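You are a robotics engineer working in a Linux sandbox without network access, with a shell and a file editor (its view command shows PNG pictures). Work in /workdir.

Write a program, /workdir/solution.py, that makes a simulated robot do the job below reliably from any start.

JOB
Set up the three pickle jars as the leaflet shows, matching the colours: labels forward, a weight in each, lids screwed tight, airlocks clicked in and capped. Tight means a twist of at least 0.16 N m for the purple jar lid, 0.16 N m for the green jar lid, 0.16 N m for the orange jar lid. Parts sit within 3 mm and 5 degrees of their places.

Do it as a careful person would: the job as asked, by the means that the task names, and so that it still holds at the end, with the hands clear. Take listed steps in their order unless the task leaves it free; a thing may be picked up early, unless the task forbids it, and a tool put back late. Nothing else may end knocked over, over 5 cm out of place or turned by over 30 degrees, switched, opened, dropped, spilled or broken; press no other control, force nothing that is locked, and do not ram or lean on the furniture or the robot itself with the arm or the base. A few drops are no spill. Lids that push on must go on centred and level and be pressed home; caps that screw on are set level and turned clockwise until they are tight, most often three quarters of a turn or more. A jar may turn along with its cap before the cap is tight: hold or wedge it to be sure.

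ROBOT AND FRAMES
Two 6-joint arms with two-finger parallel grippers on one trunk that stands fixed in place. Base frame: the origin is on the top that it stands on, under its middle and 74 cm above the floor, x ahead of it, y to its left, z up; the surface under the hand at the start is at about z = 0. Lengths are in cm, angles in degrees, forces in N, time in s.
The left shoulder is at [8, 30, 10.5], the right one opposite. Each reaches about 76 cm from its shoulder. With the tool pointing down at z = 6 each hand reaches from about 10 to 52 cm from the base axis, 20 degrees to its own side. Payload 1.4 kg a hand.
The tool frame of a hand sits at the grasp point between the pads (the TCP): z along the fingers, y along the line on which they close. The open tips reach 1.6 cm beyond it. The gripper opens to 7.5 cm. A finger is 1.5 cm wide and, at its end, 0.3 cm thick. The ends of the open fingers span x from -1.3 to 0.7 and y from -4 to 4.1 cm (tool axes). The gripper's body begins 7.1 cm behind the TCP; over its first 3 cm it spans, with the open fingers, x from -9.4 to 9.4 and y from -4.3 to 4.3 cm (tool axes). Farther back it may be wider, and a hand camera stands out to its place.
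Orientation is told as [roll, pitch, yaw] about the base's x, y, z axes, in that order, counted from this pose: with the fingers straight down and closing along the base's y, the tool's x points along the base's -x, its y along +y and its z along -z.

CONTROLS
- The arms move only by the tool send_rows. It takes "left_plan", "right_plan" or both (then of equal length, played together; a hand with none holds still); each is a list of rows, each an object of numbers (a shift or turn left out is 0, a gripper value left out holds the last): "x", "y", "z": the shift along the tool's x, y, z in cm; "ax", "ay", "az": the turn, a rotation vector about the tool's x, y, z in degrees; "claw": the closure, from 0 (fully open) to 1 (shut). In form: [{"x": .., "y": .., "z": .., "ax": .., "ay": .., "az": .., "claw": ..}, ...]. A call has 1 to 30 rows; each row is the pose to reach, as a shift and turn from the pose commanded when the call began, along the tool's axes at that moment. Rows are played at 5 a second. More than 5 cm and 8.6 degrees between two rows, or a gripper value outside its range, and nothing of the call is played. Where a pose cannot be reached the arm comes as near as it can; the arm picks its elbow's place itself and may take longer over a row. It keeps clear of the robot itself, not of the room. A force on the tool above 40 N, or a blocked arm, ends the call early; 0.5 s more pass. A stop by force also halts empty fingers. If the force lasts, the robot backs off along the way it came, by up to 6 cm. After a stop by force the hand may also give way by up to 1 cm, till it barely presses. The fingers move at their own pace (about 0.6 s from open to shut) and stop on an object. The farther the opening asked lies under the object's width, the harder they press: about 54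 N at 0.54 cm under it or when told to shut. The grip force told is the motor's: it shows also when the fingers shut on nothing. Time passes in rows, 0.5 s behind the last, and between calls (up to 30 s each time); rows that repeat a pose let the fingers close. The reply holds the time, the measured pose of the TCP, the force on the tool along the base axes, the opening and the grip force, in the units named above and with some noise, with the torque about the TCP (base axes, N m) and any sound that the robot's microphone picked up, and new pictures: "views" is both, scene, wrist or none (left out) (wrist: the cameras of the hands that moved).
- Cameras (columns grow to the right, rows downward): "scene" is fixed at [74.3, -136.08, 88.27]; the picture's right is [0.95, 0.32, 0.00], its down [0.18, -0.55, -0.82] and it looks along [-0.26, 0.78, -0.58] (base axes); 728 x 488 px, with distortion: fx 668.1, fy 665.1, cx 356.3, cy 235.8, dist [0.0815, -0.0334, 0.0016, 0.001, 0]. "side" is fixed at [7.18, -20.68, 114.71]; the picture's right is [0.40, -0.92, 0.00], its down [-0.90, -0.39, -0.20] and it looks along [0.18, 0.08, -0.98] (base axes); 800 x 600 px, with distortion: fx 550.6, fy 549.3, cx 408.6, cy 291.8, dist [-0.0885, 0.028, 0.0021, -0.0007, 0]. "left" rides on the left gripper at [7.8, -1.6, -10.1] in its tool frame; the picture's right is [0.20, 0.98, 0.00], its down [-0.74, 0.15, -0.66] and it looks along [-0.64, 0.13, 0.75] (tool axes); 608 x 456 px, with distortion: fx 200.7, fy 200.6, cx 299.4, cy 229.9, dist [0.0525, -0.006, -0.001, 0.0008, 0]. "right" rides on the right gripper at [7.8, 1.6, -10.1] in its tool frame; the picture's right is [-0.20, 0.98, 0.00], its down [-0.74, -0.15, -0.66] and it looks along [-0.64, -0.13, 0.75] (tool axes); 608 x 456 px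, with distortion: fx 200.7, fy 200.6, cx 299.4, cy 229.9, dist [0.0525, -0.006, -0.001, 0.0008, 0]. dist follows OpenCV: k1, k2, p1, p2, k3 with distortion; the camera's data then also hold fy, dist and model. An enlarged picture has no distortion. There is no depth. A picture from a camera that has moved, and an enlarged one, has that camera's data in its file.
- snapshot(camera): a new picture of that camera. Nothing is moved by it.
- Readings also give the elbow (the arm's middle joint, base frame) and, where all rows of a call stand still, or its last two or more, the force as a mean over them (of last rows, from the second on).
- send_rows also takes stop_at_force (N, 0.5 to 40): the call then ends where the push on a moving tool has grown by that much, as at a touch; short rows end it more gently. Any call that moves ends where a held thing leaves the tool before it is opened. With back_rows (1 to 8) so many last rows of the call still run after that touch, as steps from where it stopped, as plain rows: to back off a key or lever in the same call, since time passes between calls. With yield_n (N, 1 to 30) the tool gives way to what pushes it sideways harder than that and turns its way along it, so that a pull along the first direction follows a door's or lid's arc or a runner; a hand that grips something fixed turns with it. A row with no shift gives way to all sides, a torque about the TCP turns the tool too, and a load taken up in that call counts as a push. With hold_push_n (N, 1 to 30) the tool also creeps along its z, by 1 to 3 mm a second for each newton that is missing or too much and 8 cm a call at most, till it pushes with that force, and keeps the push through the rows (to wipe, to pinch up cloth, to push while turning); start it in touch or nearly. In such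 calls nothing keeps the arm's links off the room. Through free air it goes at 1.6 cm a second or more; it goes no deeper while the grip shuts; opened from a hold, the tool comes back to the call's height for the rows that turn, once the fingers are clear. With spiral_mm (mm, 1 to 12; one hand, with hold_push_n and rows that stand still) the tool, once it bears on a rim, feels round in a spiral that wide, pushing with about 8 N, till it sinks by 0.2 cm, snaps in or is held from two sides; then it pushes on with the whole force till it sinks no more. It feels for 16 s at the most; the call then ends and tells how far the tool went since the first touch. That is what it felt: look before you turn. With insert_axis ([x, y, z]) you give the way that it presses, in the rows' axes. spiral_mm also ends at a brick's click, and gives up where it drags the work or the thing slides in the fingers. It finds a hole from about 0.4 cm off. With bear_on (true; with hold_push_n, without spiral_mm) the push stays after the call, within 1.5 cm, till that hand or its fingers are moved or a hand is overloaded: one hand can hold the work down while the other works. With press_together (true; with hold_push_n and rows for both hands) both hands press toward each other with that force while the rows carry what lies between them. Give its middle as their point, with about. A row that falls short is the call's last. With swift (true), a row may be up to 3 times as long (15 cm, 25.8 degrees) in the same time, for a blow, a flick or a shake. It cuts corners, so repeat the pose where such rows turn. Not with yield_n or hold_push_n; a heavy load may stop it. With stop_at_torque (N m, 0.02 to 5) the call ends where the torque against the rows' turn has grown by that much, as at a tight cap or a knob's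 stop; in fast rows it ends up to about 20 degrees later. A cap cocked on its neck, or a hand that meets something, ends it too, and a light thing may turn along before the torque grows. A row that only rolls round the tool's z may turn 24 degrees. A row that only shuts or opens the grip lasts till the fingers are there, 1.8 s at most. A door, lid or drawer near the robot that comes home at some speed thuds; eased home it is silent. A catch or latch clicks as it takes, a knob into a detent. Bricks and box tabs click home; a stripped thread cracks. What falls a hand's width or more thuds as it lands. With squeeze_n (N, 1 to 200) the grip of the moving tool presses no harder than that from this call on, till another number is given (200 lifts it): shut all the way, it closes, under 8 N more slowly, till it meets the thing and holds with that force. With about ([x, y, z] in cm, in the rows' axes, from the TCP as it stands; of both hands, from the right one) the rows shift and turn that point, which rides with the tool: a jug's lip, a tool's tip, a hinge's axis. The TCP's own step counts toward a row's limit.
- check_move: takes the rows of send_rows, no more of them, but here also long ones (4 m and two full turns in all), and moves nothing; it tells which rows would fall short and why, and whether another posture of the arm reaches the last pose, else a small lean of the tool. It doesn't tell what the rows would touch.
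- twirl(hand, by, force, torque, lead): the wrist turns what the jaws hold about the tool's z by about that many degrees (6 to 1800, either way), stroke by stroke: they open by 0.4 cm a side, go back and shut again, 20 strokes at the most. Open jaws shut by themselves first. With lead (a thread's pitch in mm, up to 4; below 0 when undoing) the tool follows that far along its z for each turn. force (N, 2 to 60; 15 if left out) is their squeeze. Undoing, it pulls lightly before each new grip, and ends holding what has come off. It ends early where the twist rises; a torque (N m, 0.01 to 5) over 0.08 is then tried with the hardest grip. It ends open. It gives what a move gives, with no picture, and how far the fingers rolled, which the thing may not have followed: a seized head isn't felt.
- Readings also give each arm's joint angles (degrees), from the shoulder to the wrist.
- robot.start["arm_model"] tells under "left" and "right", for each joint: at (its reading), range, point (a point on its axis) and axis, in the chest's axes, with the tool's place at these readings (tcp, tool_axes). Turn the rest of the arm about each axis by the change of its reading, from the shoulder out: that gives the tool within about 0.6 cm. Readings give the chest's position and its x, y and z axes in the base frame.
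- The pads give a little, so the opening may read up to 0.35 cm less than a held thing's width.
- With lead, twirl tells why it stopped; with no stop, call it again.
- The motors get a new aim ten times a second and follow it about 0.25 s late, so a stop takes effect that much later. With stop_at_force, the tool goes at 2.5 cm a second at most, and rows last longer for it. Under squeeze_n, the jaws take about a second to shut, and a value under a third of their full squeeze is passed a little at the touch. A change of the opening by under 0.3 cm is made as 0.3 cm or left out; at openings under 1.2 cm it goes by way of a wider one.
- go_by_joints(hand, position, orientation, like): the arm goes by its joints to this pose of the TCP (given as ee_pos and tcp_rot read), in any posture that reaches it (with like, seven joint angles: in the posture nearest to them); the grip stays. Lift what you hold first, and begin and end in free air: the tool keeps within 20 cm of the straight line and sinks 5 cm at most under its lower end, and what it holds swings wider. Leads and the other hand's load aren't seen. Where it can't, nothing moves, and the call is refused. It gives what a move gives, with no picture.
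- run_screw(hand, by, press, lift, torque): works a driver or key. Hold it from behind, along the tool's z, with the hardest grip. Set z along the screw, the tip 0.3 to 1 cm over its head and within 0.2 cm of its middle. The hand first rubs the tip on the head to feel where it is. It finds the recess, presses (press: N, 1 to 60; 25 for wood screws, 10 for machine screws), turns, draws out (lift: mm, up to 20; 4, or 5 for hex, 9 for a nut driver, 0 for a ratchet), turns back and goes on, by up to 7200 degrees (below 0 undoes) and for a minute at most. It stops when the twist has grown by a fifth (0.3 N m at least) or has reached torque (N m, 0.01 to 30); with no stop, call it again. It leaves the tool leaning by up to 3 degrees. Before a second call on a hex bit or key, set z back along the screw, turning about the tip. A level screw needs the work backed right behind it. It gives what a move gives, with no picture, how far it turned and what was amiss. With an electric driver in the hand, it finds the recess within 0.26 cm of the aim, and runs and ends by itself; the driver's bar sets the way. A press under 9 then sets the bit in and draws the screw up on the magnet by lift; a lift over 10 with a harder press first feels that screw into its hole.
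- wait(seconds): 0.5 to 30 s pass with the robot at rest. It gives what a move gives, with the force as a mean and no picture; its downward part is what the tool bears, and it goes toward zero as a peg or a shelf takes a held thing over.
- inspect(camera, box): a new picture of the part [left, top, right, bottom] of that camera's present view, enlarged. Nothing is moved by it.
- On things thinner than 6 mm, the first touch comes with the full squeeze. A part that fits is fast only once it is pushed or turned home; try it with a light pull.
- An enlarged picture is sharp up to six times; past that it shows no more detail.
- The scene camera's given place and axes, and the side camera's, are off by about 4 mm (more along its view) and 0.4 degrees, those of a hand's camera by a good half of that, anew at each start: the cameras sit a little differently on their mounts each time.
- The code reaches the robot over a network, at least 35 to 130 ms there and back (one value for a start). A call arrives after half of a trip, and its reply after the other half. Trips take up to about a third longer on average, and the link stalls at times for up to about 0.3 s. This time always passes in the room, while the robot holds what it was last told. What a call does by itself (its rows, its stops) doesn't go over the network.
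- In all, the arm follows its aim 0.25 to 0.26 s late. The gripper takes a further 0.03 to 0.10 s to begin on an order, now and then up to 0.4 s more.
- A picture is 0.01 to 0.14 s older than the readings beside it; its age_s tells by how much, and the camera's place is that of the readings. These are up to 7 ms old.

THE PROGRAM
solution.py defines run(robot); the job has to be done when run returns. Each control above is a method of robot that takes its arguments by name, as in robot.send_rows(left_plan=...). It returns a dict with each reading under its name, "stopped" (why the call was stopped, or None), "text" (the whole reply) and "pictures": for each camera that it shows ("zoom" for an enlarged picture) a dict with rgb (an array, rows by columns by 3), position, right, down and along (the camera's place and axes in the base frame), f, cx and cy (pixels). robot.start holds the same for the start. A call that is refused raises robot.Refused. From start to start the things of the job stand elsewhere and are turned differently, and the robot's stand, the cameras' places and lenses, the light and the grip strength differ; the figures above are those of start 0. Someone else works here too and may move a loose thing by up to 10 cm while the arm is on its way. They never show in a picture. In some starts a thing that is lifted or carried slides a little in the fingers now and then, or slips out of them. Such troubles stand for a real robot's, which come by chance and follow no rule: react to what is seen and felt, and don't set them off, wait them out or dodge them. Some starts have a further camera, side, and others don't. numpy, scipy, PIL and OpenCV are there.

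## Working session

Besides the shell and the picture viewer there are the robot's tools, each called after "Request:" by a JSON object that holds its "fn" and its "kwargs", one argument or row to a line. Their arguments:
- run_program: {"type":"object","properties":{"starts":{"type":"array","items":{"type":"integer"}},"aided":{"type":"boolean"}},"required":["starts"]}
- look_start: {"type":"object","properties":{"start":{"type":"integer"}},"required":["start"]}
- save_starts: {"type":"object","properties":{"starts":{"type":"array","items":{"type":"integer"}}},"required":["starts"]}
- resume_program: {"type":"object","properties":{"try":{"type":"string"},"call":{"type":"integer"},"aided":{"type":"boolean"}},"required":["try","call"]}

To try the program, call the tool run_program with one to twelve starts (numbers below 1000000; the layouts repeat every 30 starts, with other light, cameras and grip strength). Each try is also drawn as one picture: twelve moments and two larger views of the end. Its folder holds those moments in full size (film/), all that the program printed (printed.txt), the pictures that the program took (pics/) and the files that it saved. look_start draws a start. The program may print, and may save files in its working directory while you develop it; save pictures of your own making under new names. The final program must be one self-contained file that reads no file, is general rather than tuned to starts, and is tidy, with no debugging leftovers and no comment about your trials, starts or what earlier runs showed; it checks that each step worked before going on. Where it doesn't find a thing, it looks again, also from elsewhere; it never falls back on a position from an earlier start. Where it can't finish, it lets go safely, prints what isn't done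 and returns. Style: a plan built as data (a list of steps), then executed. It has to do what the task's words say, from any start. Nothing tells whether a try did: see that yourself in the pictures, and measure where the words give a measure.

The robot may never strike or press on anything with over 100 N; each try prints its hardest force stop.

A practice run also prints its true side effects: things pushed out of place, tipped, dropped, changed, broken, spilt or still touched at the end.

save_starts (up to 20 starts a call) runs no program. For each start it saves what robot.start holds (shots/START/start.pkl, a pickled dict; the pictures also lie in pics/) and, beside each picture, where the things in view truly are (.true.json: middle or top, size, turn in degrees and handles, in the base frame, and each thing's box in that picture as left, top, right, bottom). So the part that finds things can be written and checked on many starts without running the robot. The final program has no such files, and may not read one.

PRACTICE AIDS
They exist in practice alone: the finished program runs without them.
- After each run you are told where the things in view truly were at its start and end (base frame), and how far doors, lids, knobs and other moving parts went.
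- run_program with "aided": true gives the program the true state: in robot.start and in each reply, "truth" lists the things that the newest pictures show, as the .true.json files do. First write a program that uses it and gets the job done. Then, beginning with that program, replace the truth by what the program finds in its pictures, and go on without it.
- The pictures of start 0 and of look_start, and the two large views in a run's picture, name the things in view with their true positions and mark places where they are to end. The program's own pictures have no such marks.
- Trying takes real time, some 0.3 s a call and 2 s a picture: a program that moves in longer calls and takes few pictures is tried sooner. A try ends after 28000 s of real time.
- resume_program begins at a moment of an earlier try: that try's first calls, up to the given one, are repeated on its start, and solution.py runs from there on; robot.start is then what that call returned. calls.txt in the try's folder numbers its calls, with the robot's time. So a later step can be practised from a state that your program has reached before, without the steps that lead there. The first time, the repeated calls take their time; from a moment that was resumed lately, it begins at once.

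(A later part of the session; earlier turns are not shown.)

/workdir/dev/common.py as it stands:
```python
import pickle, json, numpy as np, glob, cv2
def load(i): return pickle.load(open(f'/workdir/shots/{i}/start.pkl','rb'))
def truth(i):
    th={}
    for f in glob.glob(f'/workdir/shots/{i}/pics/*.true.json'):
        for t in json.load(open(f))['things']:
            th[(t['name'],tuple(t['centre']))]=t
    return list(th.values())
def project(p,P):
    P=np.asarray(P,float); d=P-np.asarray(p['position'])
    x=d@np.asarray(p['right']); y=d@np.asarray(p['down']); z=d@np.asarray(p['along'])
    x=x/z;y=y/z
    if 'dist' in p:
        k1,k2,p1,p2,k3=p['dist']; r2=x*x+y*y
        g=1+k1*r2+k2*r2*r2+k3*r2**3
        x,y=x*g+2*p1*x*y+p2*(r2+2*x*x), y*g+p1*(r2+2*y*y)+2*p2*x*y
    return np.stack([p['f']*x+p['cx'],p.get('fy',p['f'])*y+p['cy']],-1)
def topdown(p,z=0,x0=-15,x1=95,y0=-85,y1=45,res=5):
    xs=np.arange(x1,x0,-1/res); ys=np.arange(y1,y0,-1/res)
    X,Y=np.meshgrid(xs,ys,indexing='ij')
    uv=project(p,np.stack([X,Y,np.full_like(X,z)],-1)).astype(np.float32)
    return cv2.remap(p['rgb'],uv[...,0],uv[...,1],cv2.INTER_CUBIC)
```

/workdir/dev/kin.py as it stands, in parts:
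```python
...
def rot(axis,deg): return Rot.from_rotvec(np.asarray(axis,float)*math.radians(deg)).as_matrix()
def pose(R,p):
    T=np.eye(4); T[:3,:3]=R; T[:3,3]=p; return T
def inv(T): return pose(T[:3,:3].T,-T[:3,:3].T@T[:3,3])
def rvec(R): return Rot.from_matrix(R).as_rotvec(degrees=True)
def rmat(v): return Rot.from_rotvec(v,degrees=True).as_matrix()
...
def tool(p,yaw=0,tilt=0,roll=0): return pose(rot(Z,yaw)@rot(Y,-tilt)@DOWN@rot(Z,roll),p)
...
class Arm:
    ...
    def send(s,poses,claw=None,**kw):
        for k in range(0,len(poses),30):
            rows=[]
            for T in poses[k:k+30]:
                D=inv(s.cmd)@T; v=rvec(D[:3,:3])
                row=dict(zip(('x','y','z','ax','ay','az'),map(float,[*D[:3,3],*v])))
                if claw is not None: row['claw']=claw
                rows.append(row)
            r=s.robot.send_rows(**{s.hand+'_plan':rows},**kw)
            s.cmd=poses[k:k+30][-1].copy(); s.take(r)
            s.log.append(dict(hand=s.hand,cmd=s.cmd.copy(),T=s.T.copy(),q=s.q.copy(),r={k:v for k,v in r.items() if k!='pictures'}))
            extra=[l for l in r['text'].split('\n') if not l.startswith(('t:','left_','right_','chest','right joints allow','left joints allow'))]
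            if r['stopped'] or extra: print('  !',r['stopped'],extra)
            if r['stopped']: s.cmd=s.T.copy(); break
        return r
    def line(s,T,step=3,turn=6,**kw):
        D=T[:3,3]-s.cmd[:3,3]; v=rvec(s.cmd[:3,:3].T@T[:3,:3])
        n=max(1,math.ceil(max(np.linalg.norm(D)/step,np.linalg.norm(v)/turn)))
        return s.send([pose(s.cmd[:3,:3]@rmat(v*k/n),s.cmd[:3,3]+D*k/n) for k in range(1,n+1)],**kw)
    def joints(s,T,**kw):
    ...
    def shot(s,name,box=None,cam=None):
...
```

View /tmp/a.png

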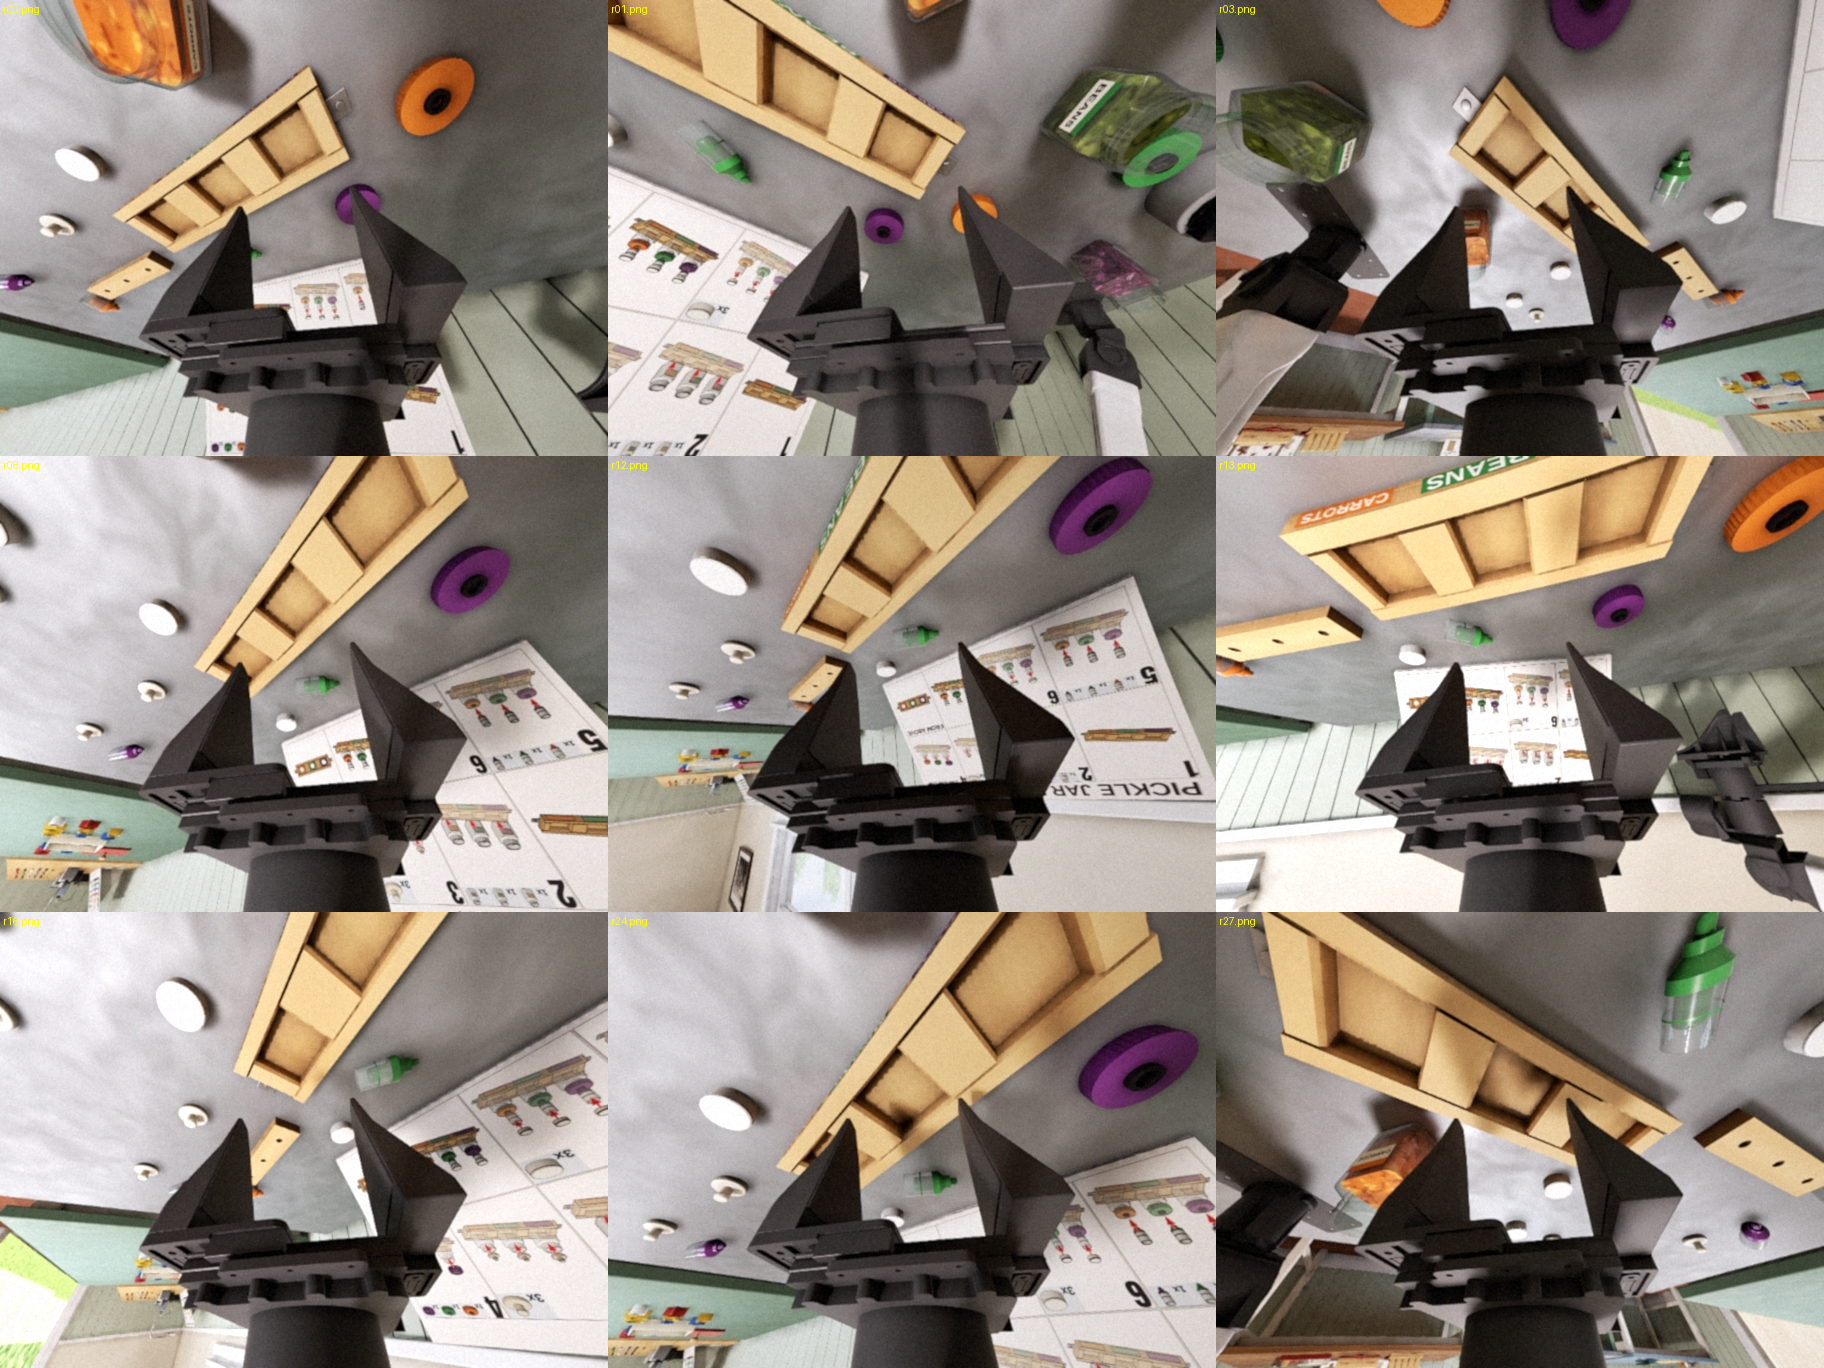

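View /tmp/b.png

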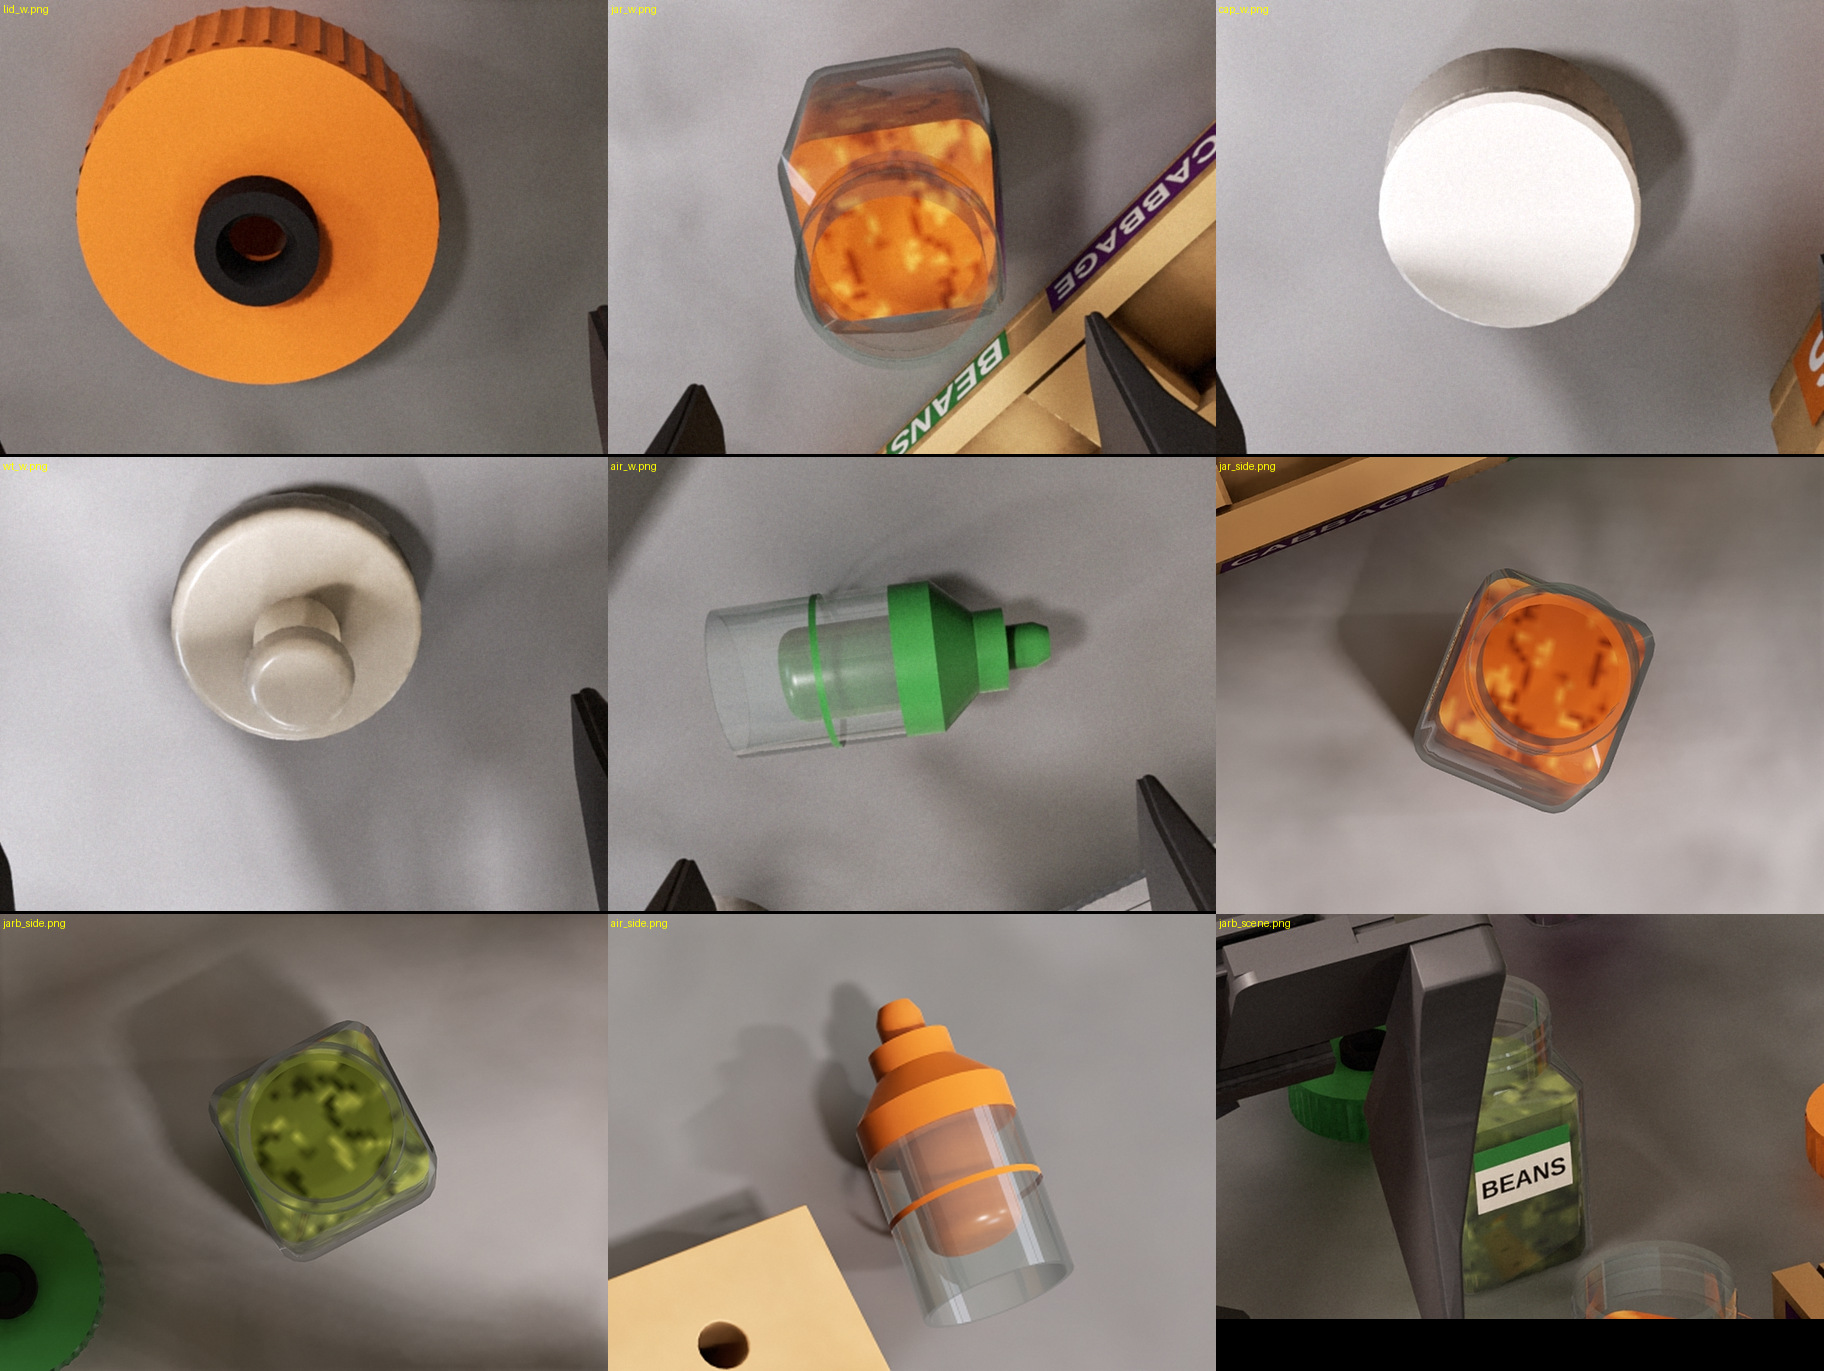

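```bash
cd /workdir; cat >> dev/common.py <<'E'
from PIL import Image
def P(run,name): return pickle.load(open(f'/workdir/runs/{run}/{name}.pkl','rb'))
def plane_view(p,origin,ax,ay,xr,yr,res=20,grid=1.0):
    origin,ax,ay=map(np.asarray,(origin,ax,ay))
    xs=np.arange(xr[0],xr[1],1/res); ys=np.arange(yr[1],yr[0],-1/res)
    Xg,Yg=np.meshgrid(xs,ys)
    uv=project(p,origin+Xg[...,None]*ax+Yg[...,None]*ay).astype(np.float32)
    im=cv2.remap(p['rgb'],uv[...,0],uv[...,1],cv2.INTER_CUBIC).copy()
    if grid:
        ov=im.copy()
        for x in np.arange(np.ceil(xr[0]),xr[1],grid):
            u=int(round((x-xr[0])*res)); cv2.line(ov,(u,0),(u,im.shape[0]),(255,0,0) if x%5==0 else (0,160,255),1)
            if x%2==0: cv2.putText(im,'%g'%x,(u+2,12),0,0.4,(255,255,0),1); cv2.putText(ov,'%g'%x,(u+2,12),0,0.4,(255,255,0),1)
        for y in np.arange(np.ceil(yr[0]),yr[1],grid):
            v=int(round((yr[1]-y)*res)); cv2.line(ov,(0,v),(im.shape[1],v),(255,0,0) if y%5==0 else (0,160,255),1)
            if y%2==0: cv2.putText(im,'%g'%y,(2,v-2),0,0.4,(255,255,0),1); cv2.putText(ov,'%g'%y,(2,v-2),0,0.4,(255,255,0),1)
        im=cv2.addWeighted(im,0.6,ov,0.4,0)
    return im
def save(im,f='/tmp/a.png'): Image.fromarray(im).save(f)
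def gam(im,g=0.55): return (255*(im/255.)**g).astype(np.uint8)
E
cat > /tmp/k.py <<'E'
import sys; sys.path.insert(0,'/workdir/dev')
from common import *; from kin import *
o=[]
for n,a in (('grip0_side',1),('grip1_side',0),('grip2_side',1)):
    p=P('005_start0',n); T=p['T']; p['rgb']=gam(p['rgb'])
    o.append(plane_view(p,T[:3,3],T[:3,a],-T[:3,2],(-11,11),(-3,22),28))
save(np.hstack(o))
c=math.cos(math.radians(-45)); s=math.sin(math.radians(-45))
p=P('005_start0','rack_side')
save(plane_view(p,[40,-23,2.6],[c,s,0],[-s,c,0],(-18,18),(-7,7),50),'/tmp/b.png')
E
python3 /tmp/k.py
```

```text
(no output)
```

View /tmp/a.png

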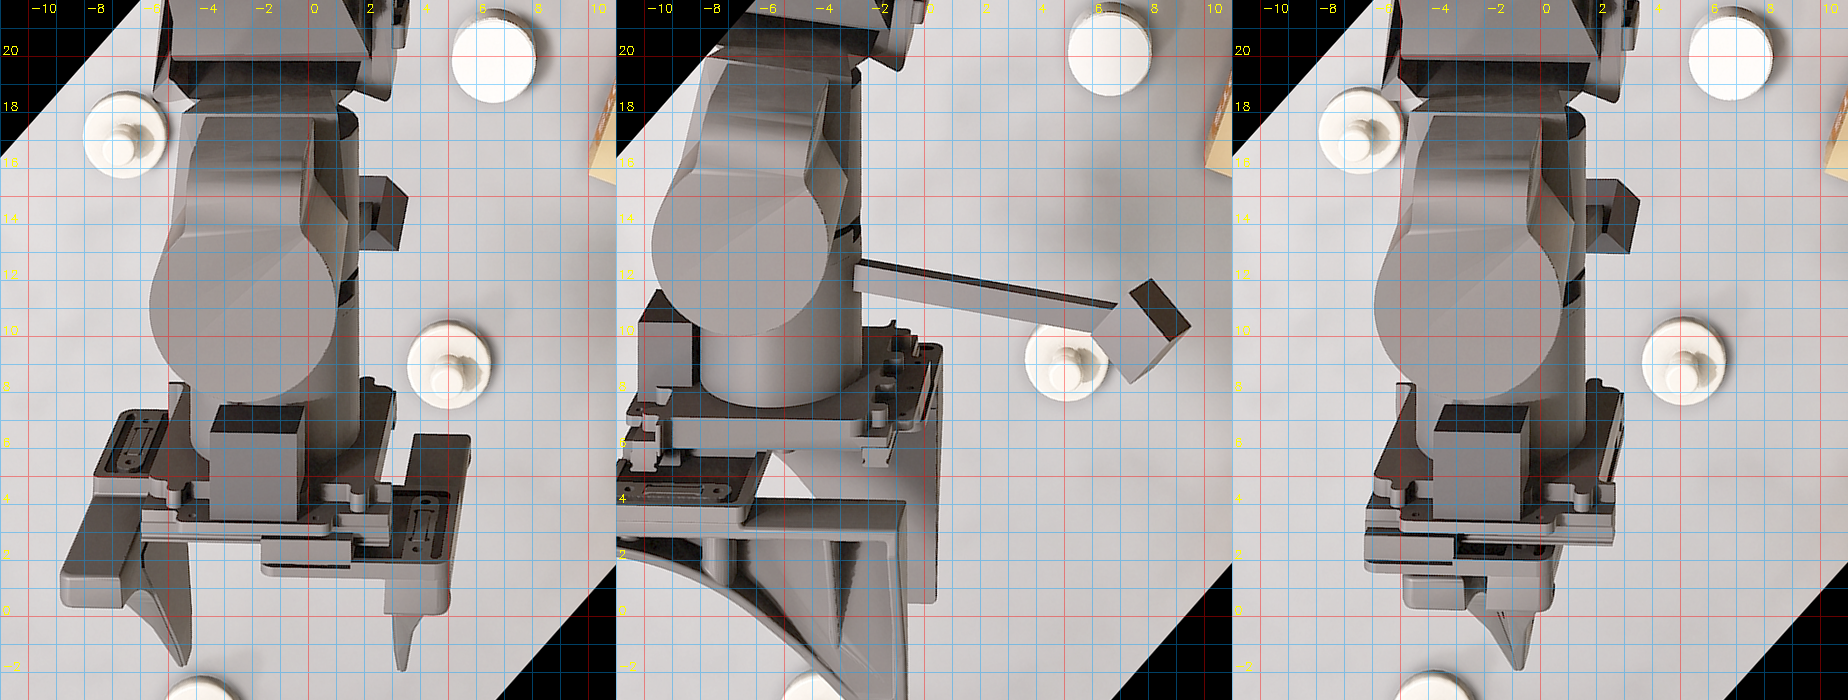

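View /tmp/b.png

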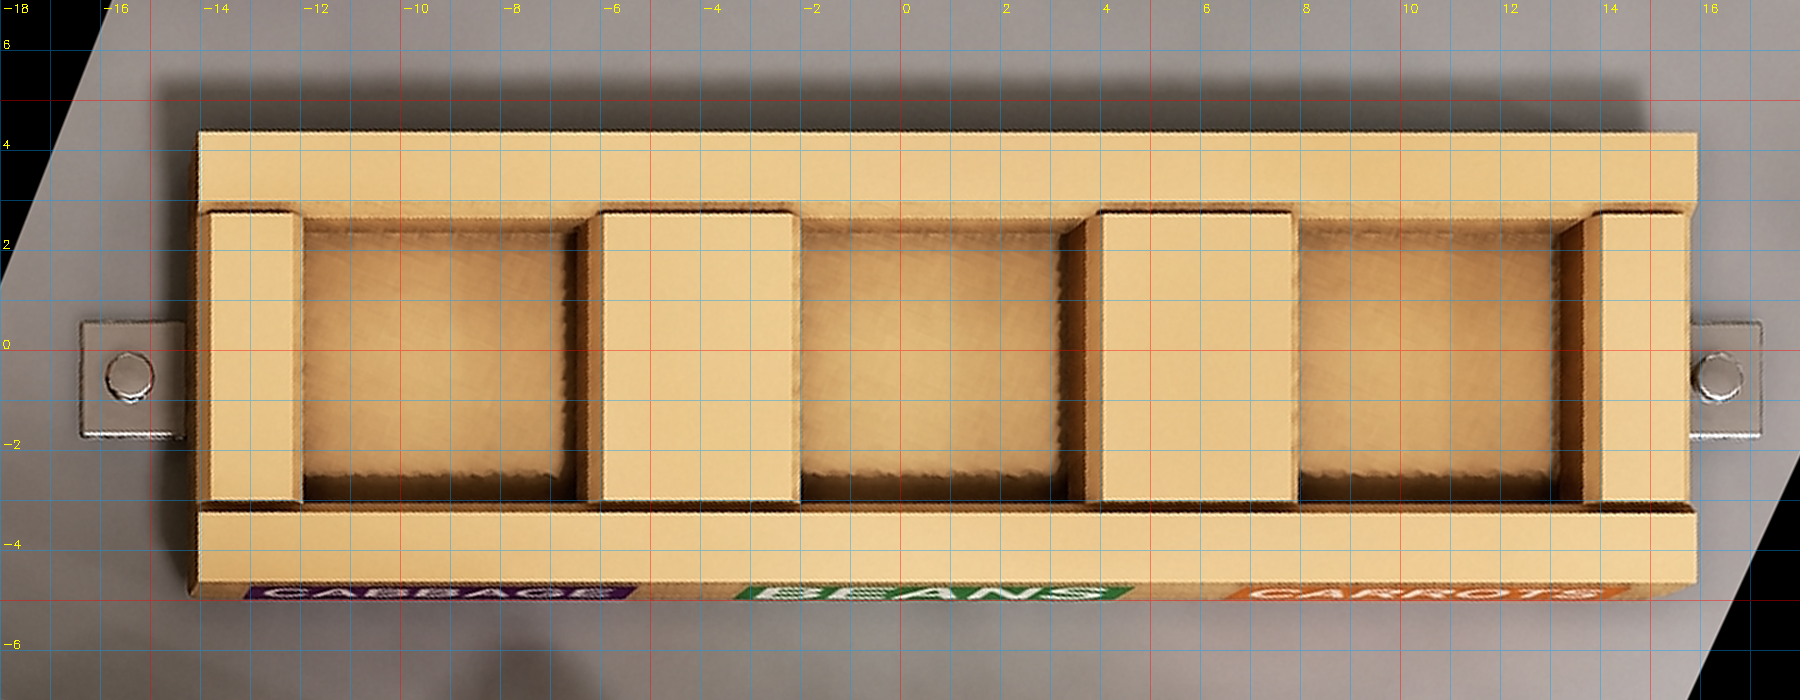

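```bash
cd /workdir; cat > dev/vis.py <<'E'
import numpy as np, cv2, math
from kin import *
def unit(v): return v/np.maximum(np.linalg.norm(v,axis=-1,keepdims=True),1e-9)
def apply(T,P): return P@T[:3,:3].T+T[:3,3]
def twist(v): return pose(rmat(v[3:]),v[:3])
class View:
    def __init__(s,p):
        s.rgb=p['rgb']; s.img=cv2.GaussianBlur(p['rgb'].astype(np.float32),(0,0),0.7)
        u,_,vt=np.linalg.svd(np.column_stack([p['right'],p['down'],p['along']]))
        s.T=pose(u@vt,p['position']); s.f=np.array([p['f'],p.get('fy',p['f'])]); s.c=np.array([p['cx'],p['cy']]); s.dist=p.get('dist')
        s.size=np.array(p['rgb'].shape[1::-1])
    def pix(s,P):
        P=apply(inv(s.T),P); z=np.maximum(P[...,2],0.05); x,y=P[...,0]/z,P[...,1]/z
        if s.dist is not None:
            k1,k2,p1,p2,_=s.dist; r2=np.minimum(x*x+y*y,4); g=1+k1*r2+k2*r2*r2
            x,y=x*g+2*p1*x*y+p2*(r2+2*x*x),y*g+p1*(r2+2*y*y)+2*p2*x*y
        return np.stack([x,y],-1)*s.f+s.c
    def inside(s,uv,m=0): return ((uv>=m)&(uv<=s.size-1-m)).all(-1)
    def sample(s,uv):
        uv=uv.astype(np.float32); sh=uv.shape[:-1]; uv=uv.reshape(sh[0],-1,2)
        return cv2.remap(s.img,uv[...,0],uv[...,1],cv2.INTER_LINEAR,borderMode=cv2.BORDER_REPLICATE).reshape(*sh,3)
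def seg(a,b,inward,kind,step=0.4):
    a,b=np.array(a,float),np.array(b,float); n=max(1,int(np.linalg.norm(b-a)/step)); t=((np.arange(n)+0.5)/n)[:,None]
    return np.c_[a+(b-a)*t,np.tile(unit(b-a),(n,1)),np.tile(inward,(n,1)),np.full(n,kind)]
def find_edges(v,T,E,reach,judge):
    P=apply(T,E[:,:3]); uv=v.pix(P)
    t=unit(v.pix(apply(T,E[:,:3]+0.01*E[:,3:6]))-uv); n=t[:,::-1]*[1,-1]
    n*=-np.sign(((v.pix(apply(T,E[:,:3]+0.01*E[:,6:9]))-uv)*n).sum(1)+1e-12)[:,None]
    s=np.arange(-reach-4,reach+5)
    prof=v.sample(uv[:,None,None]+s[None,:,None,None]*n[:,None,None]+np.array([-1.5,0,1.5])[None,None,:,None]*t[:,None,None]).mean(2)
    g=np.linalg.norm(prof[:,2:]-prof[:,:-2],axis=-1)
    a,b,c=g[:,2:-4],g[:,3:-3],g[:,4:-2]
    off=s[4:-4]+0.5*(a-c)/np.minimum(a-2*b+c,-1e-6)
    inn=(prof[:,1:-7]+prof[:,2:-6])/2; out=(prof[:,6:-2]+prof[:,7:-1])/2
    score=np.where((b>a)&(b>=c),judge(inn,out,b,E[:,9:10]),0)
    score*=v.inside(uv[:,None]+s[None,4:-4,None]*n[:,None],3)
    return uv,n,np.where(score>0,off,0),score
def fit(v,model,T0,basis,judge,reaches=(24,12,6,4),noise=0.6):
    x=np.zeros(basis.shape[1]); at=lambda x:T0@twist(basis@x)
    for reach in reaches:
        T=at(x); E=model(apply(inv(T),v.T[:3,3]))
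        E=E[v.inside(v.pix(apply(T,E[:,:3])),3)]
        if len(E)<8: return T,0,None
        uv,n,off,score=find_edges(v,T,E,reach,judge)
        for sig in np.geomspace(reach/2,max(reach/6,noise),4):
            d=((v.pix(apply(at(x),E[:,:3]))-uv)*n).sum(1)
            J=np.stack([(((v.pix(apply(at(x+1e-3*e),E[:,:3]))-uv)*n).sum(1)-d)/1e-3 for e in np.eye(len(x))],1)
            dx=np.zeros(len(x))
            for _ in range(4):
                r=off-(d+J@dx)[:,None]; k=score*np.exp(-0.5*(r/sig)**2); tot=k.sum(1)
                w=tot/(tot+0.05); res=(k*r).sum(1)/(tot+1e-9)
                H=(J.T*w)@J/(4*sig*sig)+np.eye(len(x))
                dx+=np.linalg.solve(H,(J.T*w)@res/(4*sig*sig)-(x+dx))
            x=x+dx
    return at(x),w.mean(),dict(E=E,uv=uv,n=n,w=w,res=res,hit=uv+n*(d+J@dx+res)[:,None],x=x,cov=np.linalg.inv(H))
def draw(v,T,info,k=2,im=None):
    im=cv2.resize(v.rgb,None,fx=k,fy=k,interpolation=cv2.INTER_CUBIC) if im is None else im
    if info is None: return im
    for p,w in zip(v.pix(apply(T,info['E'][:,:3])),info['w']):
        cv2.circle(im,tuple(int(round(c*16)) for c in (p+0.5)*k-0.5),20,(0,0,255) if w>0.5 else (255,0,0),-1,cv2.LINE_AA,4)
    return im
def adjoint(T):
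    R,p=T[:3,:3],T[:3,3]; A=np.zeros((6,6)); A[:3,:3]=A[3:,3:]=R; A[:3,3:]=np.cross(p,R.T).T*math.pi/180; return A
RH=2.6
def rack_model(eye,H=None):
    H=H or RH; E=[]
    for s in (1,-1):
        if s*eye[1]<4.5: E.append(seg([-15,4.5*s,H],[15,4.5*s,H],[0,-s,0],0))
        else: E.append(seg([-15,4.5*s,0],[15,4.5*s,0],[0,0,1],0))
        if s*eye[0]<15:
            for t in (1,-1): E.append(seg([15*s,3.2*t,H],[15*s,4.5*t,H],[-s,0,0],0,0.2))
        else: E.append(seg([15*s,-4.5,0],[15*s,4.5,0],[0,0,1],0))
    for c in (-10,0,10):
        for s in (1,-1):
            if s*(eye[0]-c)>3.08+(eye[2]-H): E.append(seg([c+3.08*s,-2.6,H],[c+3.08*s,2.6,H],[s,0,0],1))
            elif s*(eye[0]-c)<0: E.append(seg([c+3.08*s,-2.6,H],[c+3.08*s,2.6,H],[s,0,0],1))
    return np.vstack(E)
def woodness(c): return (c[...,0]-c[...,2])/(c.sum(-1)+15)
def rack_judge(inn,out,g,kind):
    a,b=woodness(inn),woodness(out)
    outer=np.clip((a-b-0.03)/0.08,0,1)*(a>0.1)
    inner=np.clip((inn.sum(-1)-out.sum(-1))/100,0,1)*(a>0.1)*(b>0.1)*0.5
    return np.where(kind==0,outer,inner)*np.clip(g/25,0,1)
E
cat > /tmp/k.py <<'E'
import sys; sys.path.insert(0,'/workdir/dev')
from common import *; from vis import *
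import vis
np.set_printoptions(precision=2,suppress=True)
T0=pose(rot(Z,-45),[40.5,-23.7,0])
for run in ('005_start0','005_start30'):
  for n in ('rack_side','rack_scene'):
    v=View(P(run,n))
    for H in (2.2,2.4,2.6,2.8,3.0):
        T,q,info=fit(v,lambda e:rack_model(e,H),T0,np.diag([1,1,0.5,0.3,0.3,2]),rack_judge,(40,20,10,5,4))
        print(run,n,H,T[:3,3],rvec(T0[:3,:3].T@T[:3,:3]),round(q,2),np.sqrt(np.average(info['res']**2,weights=info['w'])).round(2))
ims=[]
for k in range(29):
    p=P('005_start0',f'r{k:02d}'); v=View(p)
    B=adjoint(inv(T0)@p['T'])@np.diag([0.7,0.7,0.7,3,3,3])
    T,q,info=fit(v,rack_model,T0,B,rack_judge,(24,24,12,6,4))
    D=inv(p['T'])@T0@inv(T)@p['T']
    print(k,p['q'],D[:3,3],rvec(D[:3,:3]),round(q,2))
    if k in (0,3,12,24): ims.append(draw(v,T,info,1.5))
save(np.vstack([np.hstack(ims[:2]),np.hstack(ims[2:])]))
E
python3 /tmp/k.py
```

```text
005_start0 rack_side 2.2 [ 40.5  -23.78   0.6 ] [-0.    0.46  0.02] 0.7 0.37
005_start0 rack_side 2.4 [ 40.57 -23.78   0.22] [ 0.01  0.25 -0.01] 0.71 0.32
005_start0 rack_side 2.6 [ 40.64 -23.78  -0.15] [ 0.12  0.08 -0.02] 0.71 0.34
005_start0 rack_side 2.8 [ 40.69 -23.77  -0.46] [ 0.23 -0.04 -0.04] 0.71 0.35
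005_start0 rack_side 3.0 [ 40.74 -23.77  -0.78] [ 0.41 -0.15 -0.05] 0.7 0.45
005_start0 rack_scene 2.2 [ 39.4  -24.7    1.25] [ 0.21 -0.3   0.57] 0.84 0.48
005_start0 rack_scene 2.4 [ 39.05 -23.46   0.15] [0.1  0.06 0.79] 0.85 0.39
005_start0 rack_scene 2.6 [ 38.79 -22.49  -0.76] [-0.16  0.42  1.03] 0.83 0.39
005_start0 rack_scene 2.8 [ 38.43 -21.26  -1.84] [-0.3   0.69  1.21] 0.79 0.48
005_start0 rack_scene 3.0 [ 38.09 -20.19  -2.78] [-0.47  0.72  1.24] 0.72 0.48
005_start30 rack_side 2.2 [ 40.51 -23.49   0.59] [-0.07  0.22  0.05] 0.63 0.41
005_start30 rack_side 2.4 [ 40.53 -23.49   0.33] [-0.05  0.16  0.03] 0.67 0.24
005_start30 rack_side 2.6 [ 40.56 -23.47   0.06] [0.1  0.12 0.06] 0.68 0.24
005_start30 rack_side 2.8 [ 40.58 -23.46  -0.2 ] [0.27 0.09 0.06] 0.69 0.32
005_start30 rack_side 3.0 [ 40.67 -23.36  -0.35] [ 0.    0.28 -0.55] 0.51 0.69
005_start30 rack_scene 2.2 [ 41.18 -23.84   0.87] [ 0.59 -0.76 -0.3 ] 0.84 0.52
005_start30 rack_scene 2.4 [ 41.17 -23.11  -0.  ] [ 0.26 -0.32 -0.  ] 0.83 0.43
005_start30 rack_scene 2.6 [ 41.17 -22.4   -0.86] [-0.1   0.12  0.3 ] 0.81 0.38
005_start30 rack_scene 2.8 [ 41.16 -21.7   -1.7 ] [-0.44  0.53  0.59] 0.85 0.4
005_start30 rack_scene 3.0 [ 41.15 -21.    -2.54] [-0.75  0.97  0.91] 0.84 0.47
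0 [27.5 17.6 80.3 82.  -0.2  0.1] [-0.18  0.22 -0.22] [ 0.45 -1.95  2.07] 0.73
1 [ 34.   12.6  87.3  80.4  -0.2 -53.1] [-0.06  0.5  -0.16] [ 2.01 -0.59  2.67] 0.78
2 [20.4 12.5 87.4 80.3 -0.1 52.8] [-0.44  0.32 -0.19] [-0.73 -1.69  1.93] 0.83
3 [19.1  5.6 95.3 79.3 -0.1 96.4] [-0.45  0.35  0.28] [-1.69 -2.29  0.96] 0.49
4 [ 27.4  -6.5 108.3  53.4   0.1   0.1] [ 0.15 -0.73 -1.77] [-2.76 -1.42  1.16] 0.72
5 [ 23.8  -3.9 105.5  58.1 -14.9 -35.6] [ 1.65  0.88 -1.78] [ 3.25 -5.97  1.26] 0.78
6 [ 30.6  -3.8 105.2  58.4  14.6  35.2] [-0.17  0.1  -0.73] [-1.1  -1.59  2.34] 0.84
7 [27.3 16.8 81.6 81.2  0.2  0.2] [-0.16  0.25 -0.22] [ 0.43 -2.08  2.02] 0.73
8 [11.6 26.2 68.4 84.4  0.1  0.2] [-0.47 -0.06 -0.44] [ 0.44 -0.88  2.21] 0.84
9 [ 17.5  23.   73.5  83.9   0.1 -53.9] [ 0.61  0.19 -0.74] [ 0.61 -2.2   1.39] 0.73
10 [ 5.7 22.7 73.8 83.5  0.1 53.8] [-0.56  0.28 -0.32] [-1.53 -1.49  1.94] 0.86
11 [ 4.4 14.8 84.2 81.1  0.1 97.6] [-0.26  0.34 -0.39] [-1.81 -2.12  2.23] 0.57
12 [11.4  3.1 98.7 53.8 -0.1  0.3] [-0.02 -0.45 -1.36] [-1.96 -1.18  1.65] 0.84
13 [  8.6   5.7  95.6  58.3 -14.7 -35.2] [-0.13  0.08 -0.99] [-0.02 -0.49  1.36] 0.8
14 [14.6  5.3 95.9 58.5 14.6 35. ] [-0.41  0.11 -0.43] [-0.87 -1.61  2.42] 0.92
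15 [11.6 26.5 67.8 84.5  0.2  0.3] [-0.32  0.06 -0.42] [ 0.21 -1.61  2.06] 0.86
16 [-0.2 35.7 53.6 82.9  0.1  0.1] [-0.24 -0.07 -0.65] [-0.26 -1.86  2.17] 0.91
17 [  5.   34.2  56.6  84.3   0.2 -54.6] [ 0.15  0.01 -0.77] [ 0.57 -0.69  1.79] 0.78
18 [-5.2 33.9 56.8 84.2 -0.4 54.4] [-0.06 -0.09 -0.39] [-3.5  -3.76  0.57] 0.84
19 [-6.3 28.3 66.3 83.8 -0.2 98.4] [-0.43  0.36 -1.16] [-1.88 -1.01  3.1 ] 0.46
20 [ 0.  17.4 82.1 55.8  0.   0.2] [-0.32 -0.16 -0.57] [-0.09 -1.81  2.24] 0.94
21 [ -2.6  19.5  78.4  61.5 -14.6 -34.4] [ 0.07 -0.07 -0.76] [ 0.6  -2.3   1.74] 0.94
22 [ 2.6 19.8 78.3 61.6 14.8 34.4] [-0.6   0.02 -0.38] [-1.17 -1.36  2.54] 0.92
23 [ 0.  35.9 52.8 83.1  0.3  0.4] [-0.31 -0.04 -0.52] [-0.22 -1.74  2.07] 0.92
24 [11.3 27.1 83.9 69.2  0.  -0.2] [-0.25 -0.03 -0.28] [-0.13 -2.07  2.09] 0.7
25 [ 17.5  22.8  89.6  67.8  -0.1 -53.8] [ 0.52  0.19 -0.38] [ 1.56 -2.32  1.52] 0.65
26 [ 5.9 22.8 89.5 67.8  0.  53.8] [ 0.05 -0.21 -1.88] [-3.46  2.28 -0.57] 0.41
27 [ 4.3 15.9 98.8 65.7  0.  97.4] [-0.47  0.66 -0.46] [-1.55 -0.45  1.91] 0.73
28 [11.6 27.  83.4 69.5 -0.1  0.4] [ 0.02 -0.2  -0.32] [-0.61 -4.11  2.94] 0.76
```

View /tmp/a.png

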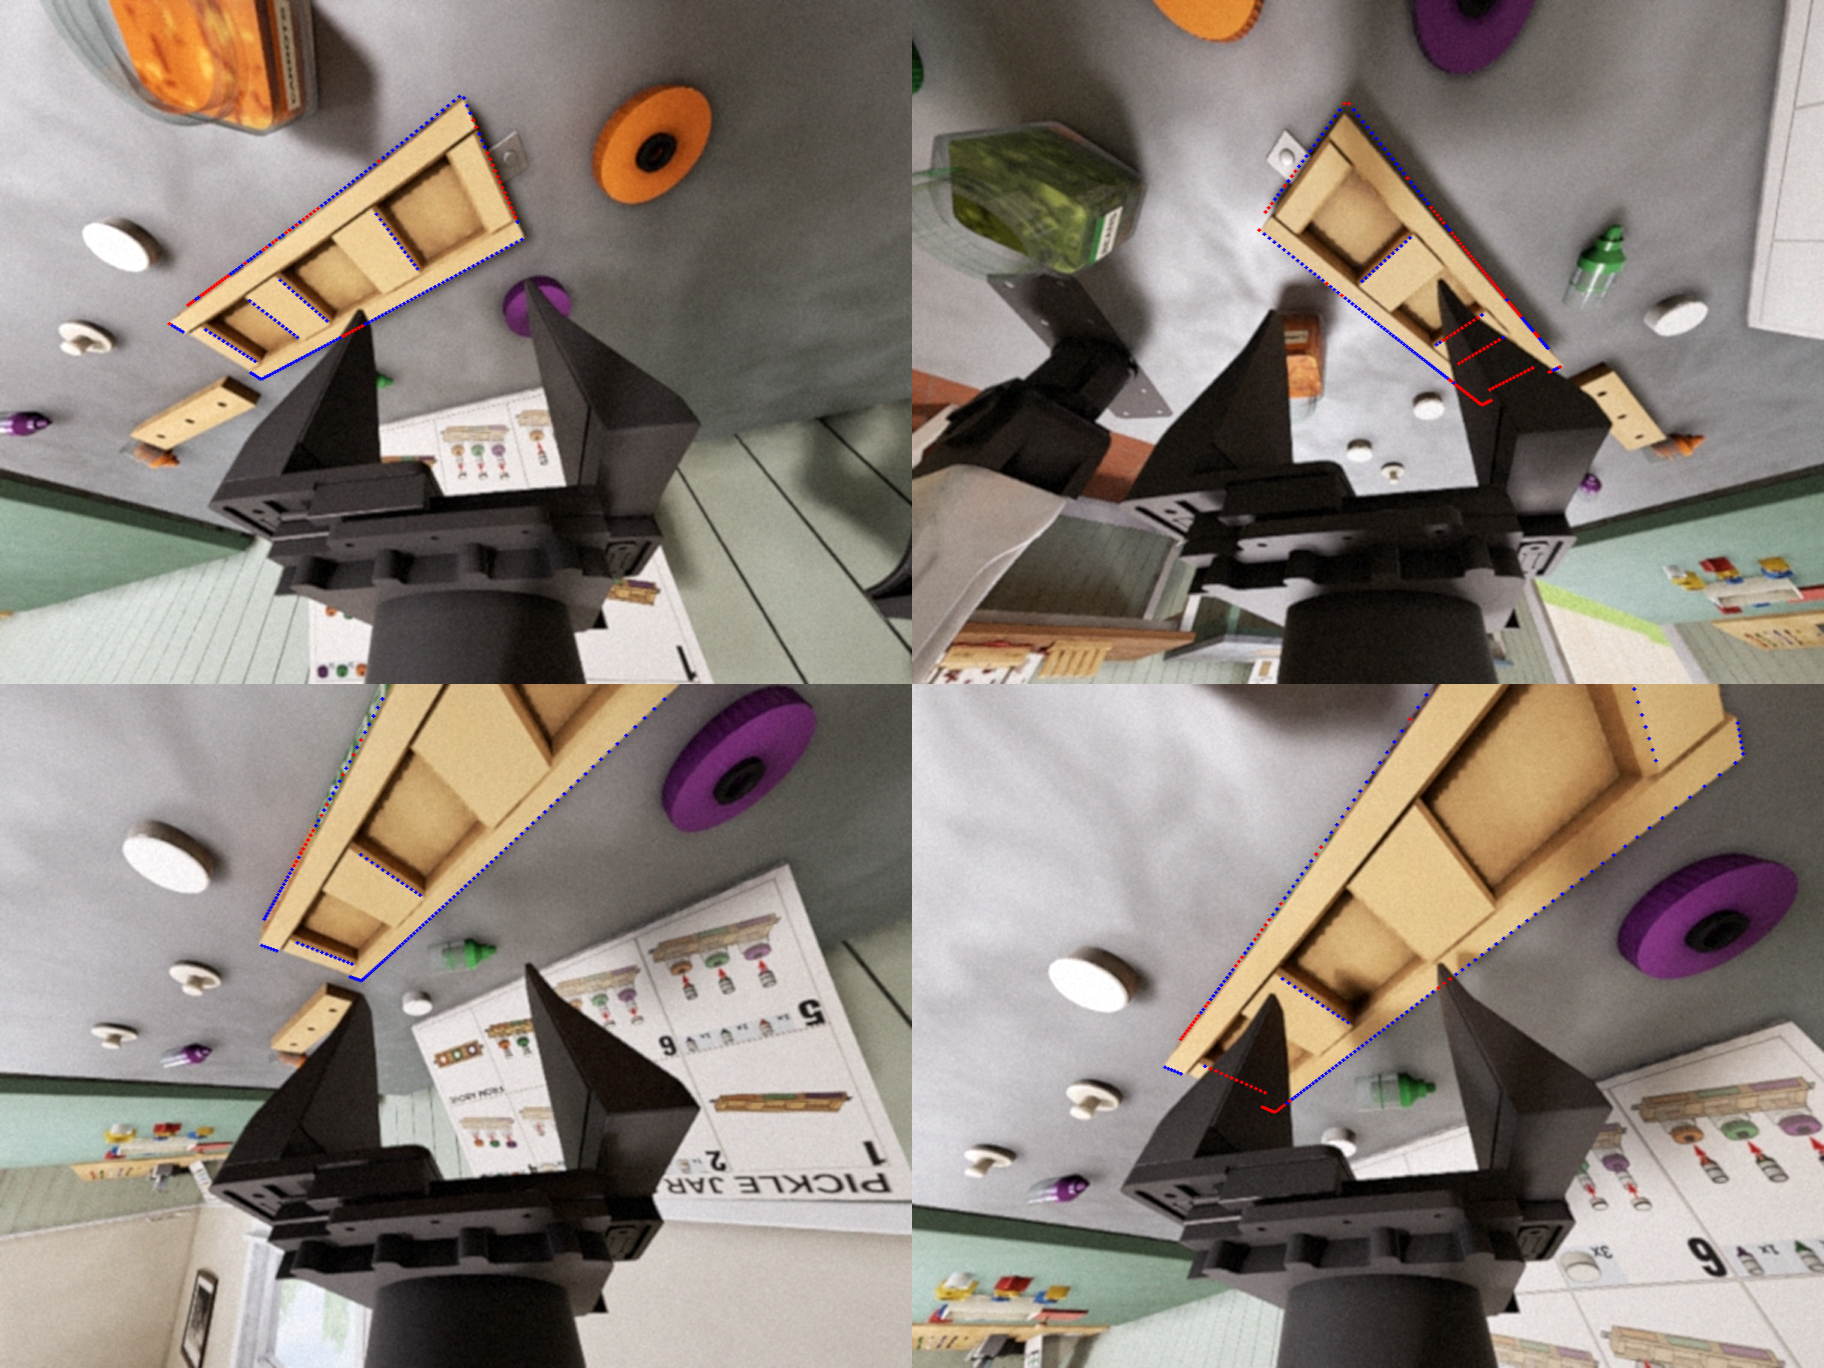

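```bash
cd /workdir; cat > solution.py <<'E'
import sys, os, time
sys.path.insert(0,'/workdir/dev')
from kin import *
from common import project
np.set_printoptions(precision=2,suppress=True)
def run(robot):
    log=[]; A=Arm(robot,'right',log)
    P=robot.start['pictures']
    def zoom(name,cam,c,half):
        p=P[cam] if cam in('side','scene') else A.shot(name+'_full')
        uv=project(p,np.array(c,float)); d=np.linalg.norm(np.array(c)-p['position']); h=half*p['f']/d
        H,W=p['rgb'].shape[:2]
        return A.shot(name,[max(0,uv[0]-h*1.33),max(0,uv[1]-h),min(W,uv[0]+h*1.33),min(H,uv[1]+h)],cam)
    low=P['side']['position'][2]<60
    if low:
        A.joints(tool([20,-30,25],0,40,0))
        for k,t in enumerate(robot.start['truth']):
            n=t['name'].replace(' ','_')
            if n in('leaflet','airlock_stand'): continue
            zoom(f'{n}_{k}','side',t['centre'],3 if 'jar_of' not in n else 6)
        zoom('rack','side',[45,-28,2],6)
        zoom('stand','side',[66,-41,1],8)
    else:
        A.joints(tool([30,-55,25],-45,50,0))
        p=np.array([48,-45,32.]); d=p-P['side']['position']; d/=np.linalg.norm(d)
        z=np.array([0.94,-0.34,0]); z-=d*(z@d); z/=np.linalg.norm(z)
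        for i,(roll,claw) in enumerate(((0,0),(90,0),(0,1),(90,1))):
            R=np.column_stack([d,np.cross(z,d),z])@rot(Z,roll)
            A.joints(pose(R,p),claw=claw); robot.wait(seconds=1)
            zoom(f'grip{i}','side',p-9*z,15); zoom(f'tip{i}','side',p-2*z,8)
            if roll==0: zoom(f'wtip{i}','right',p,5)
E

```

```text
(no output)
```

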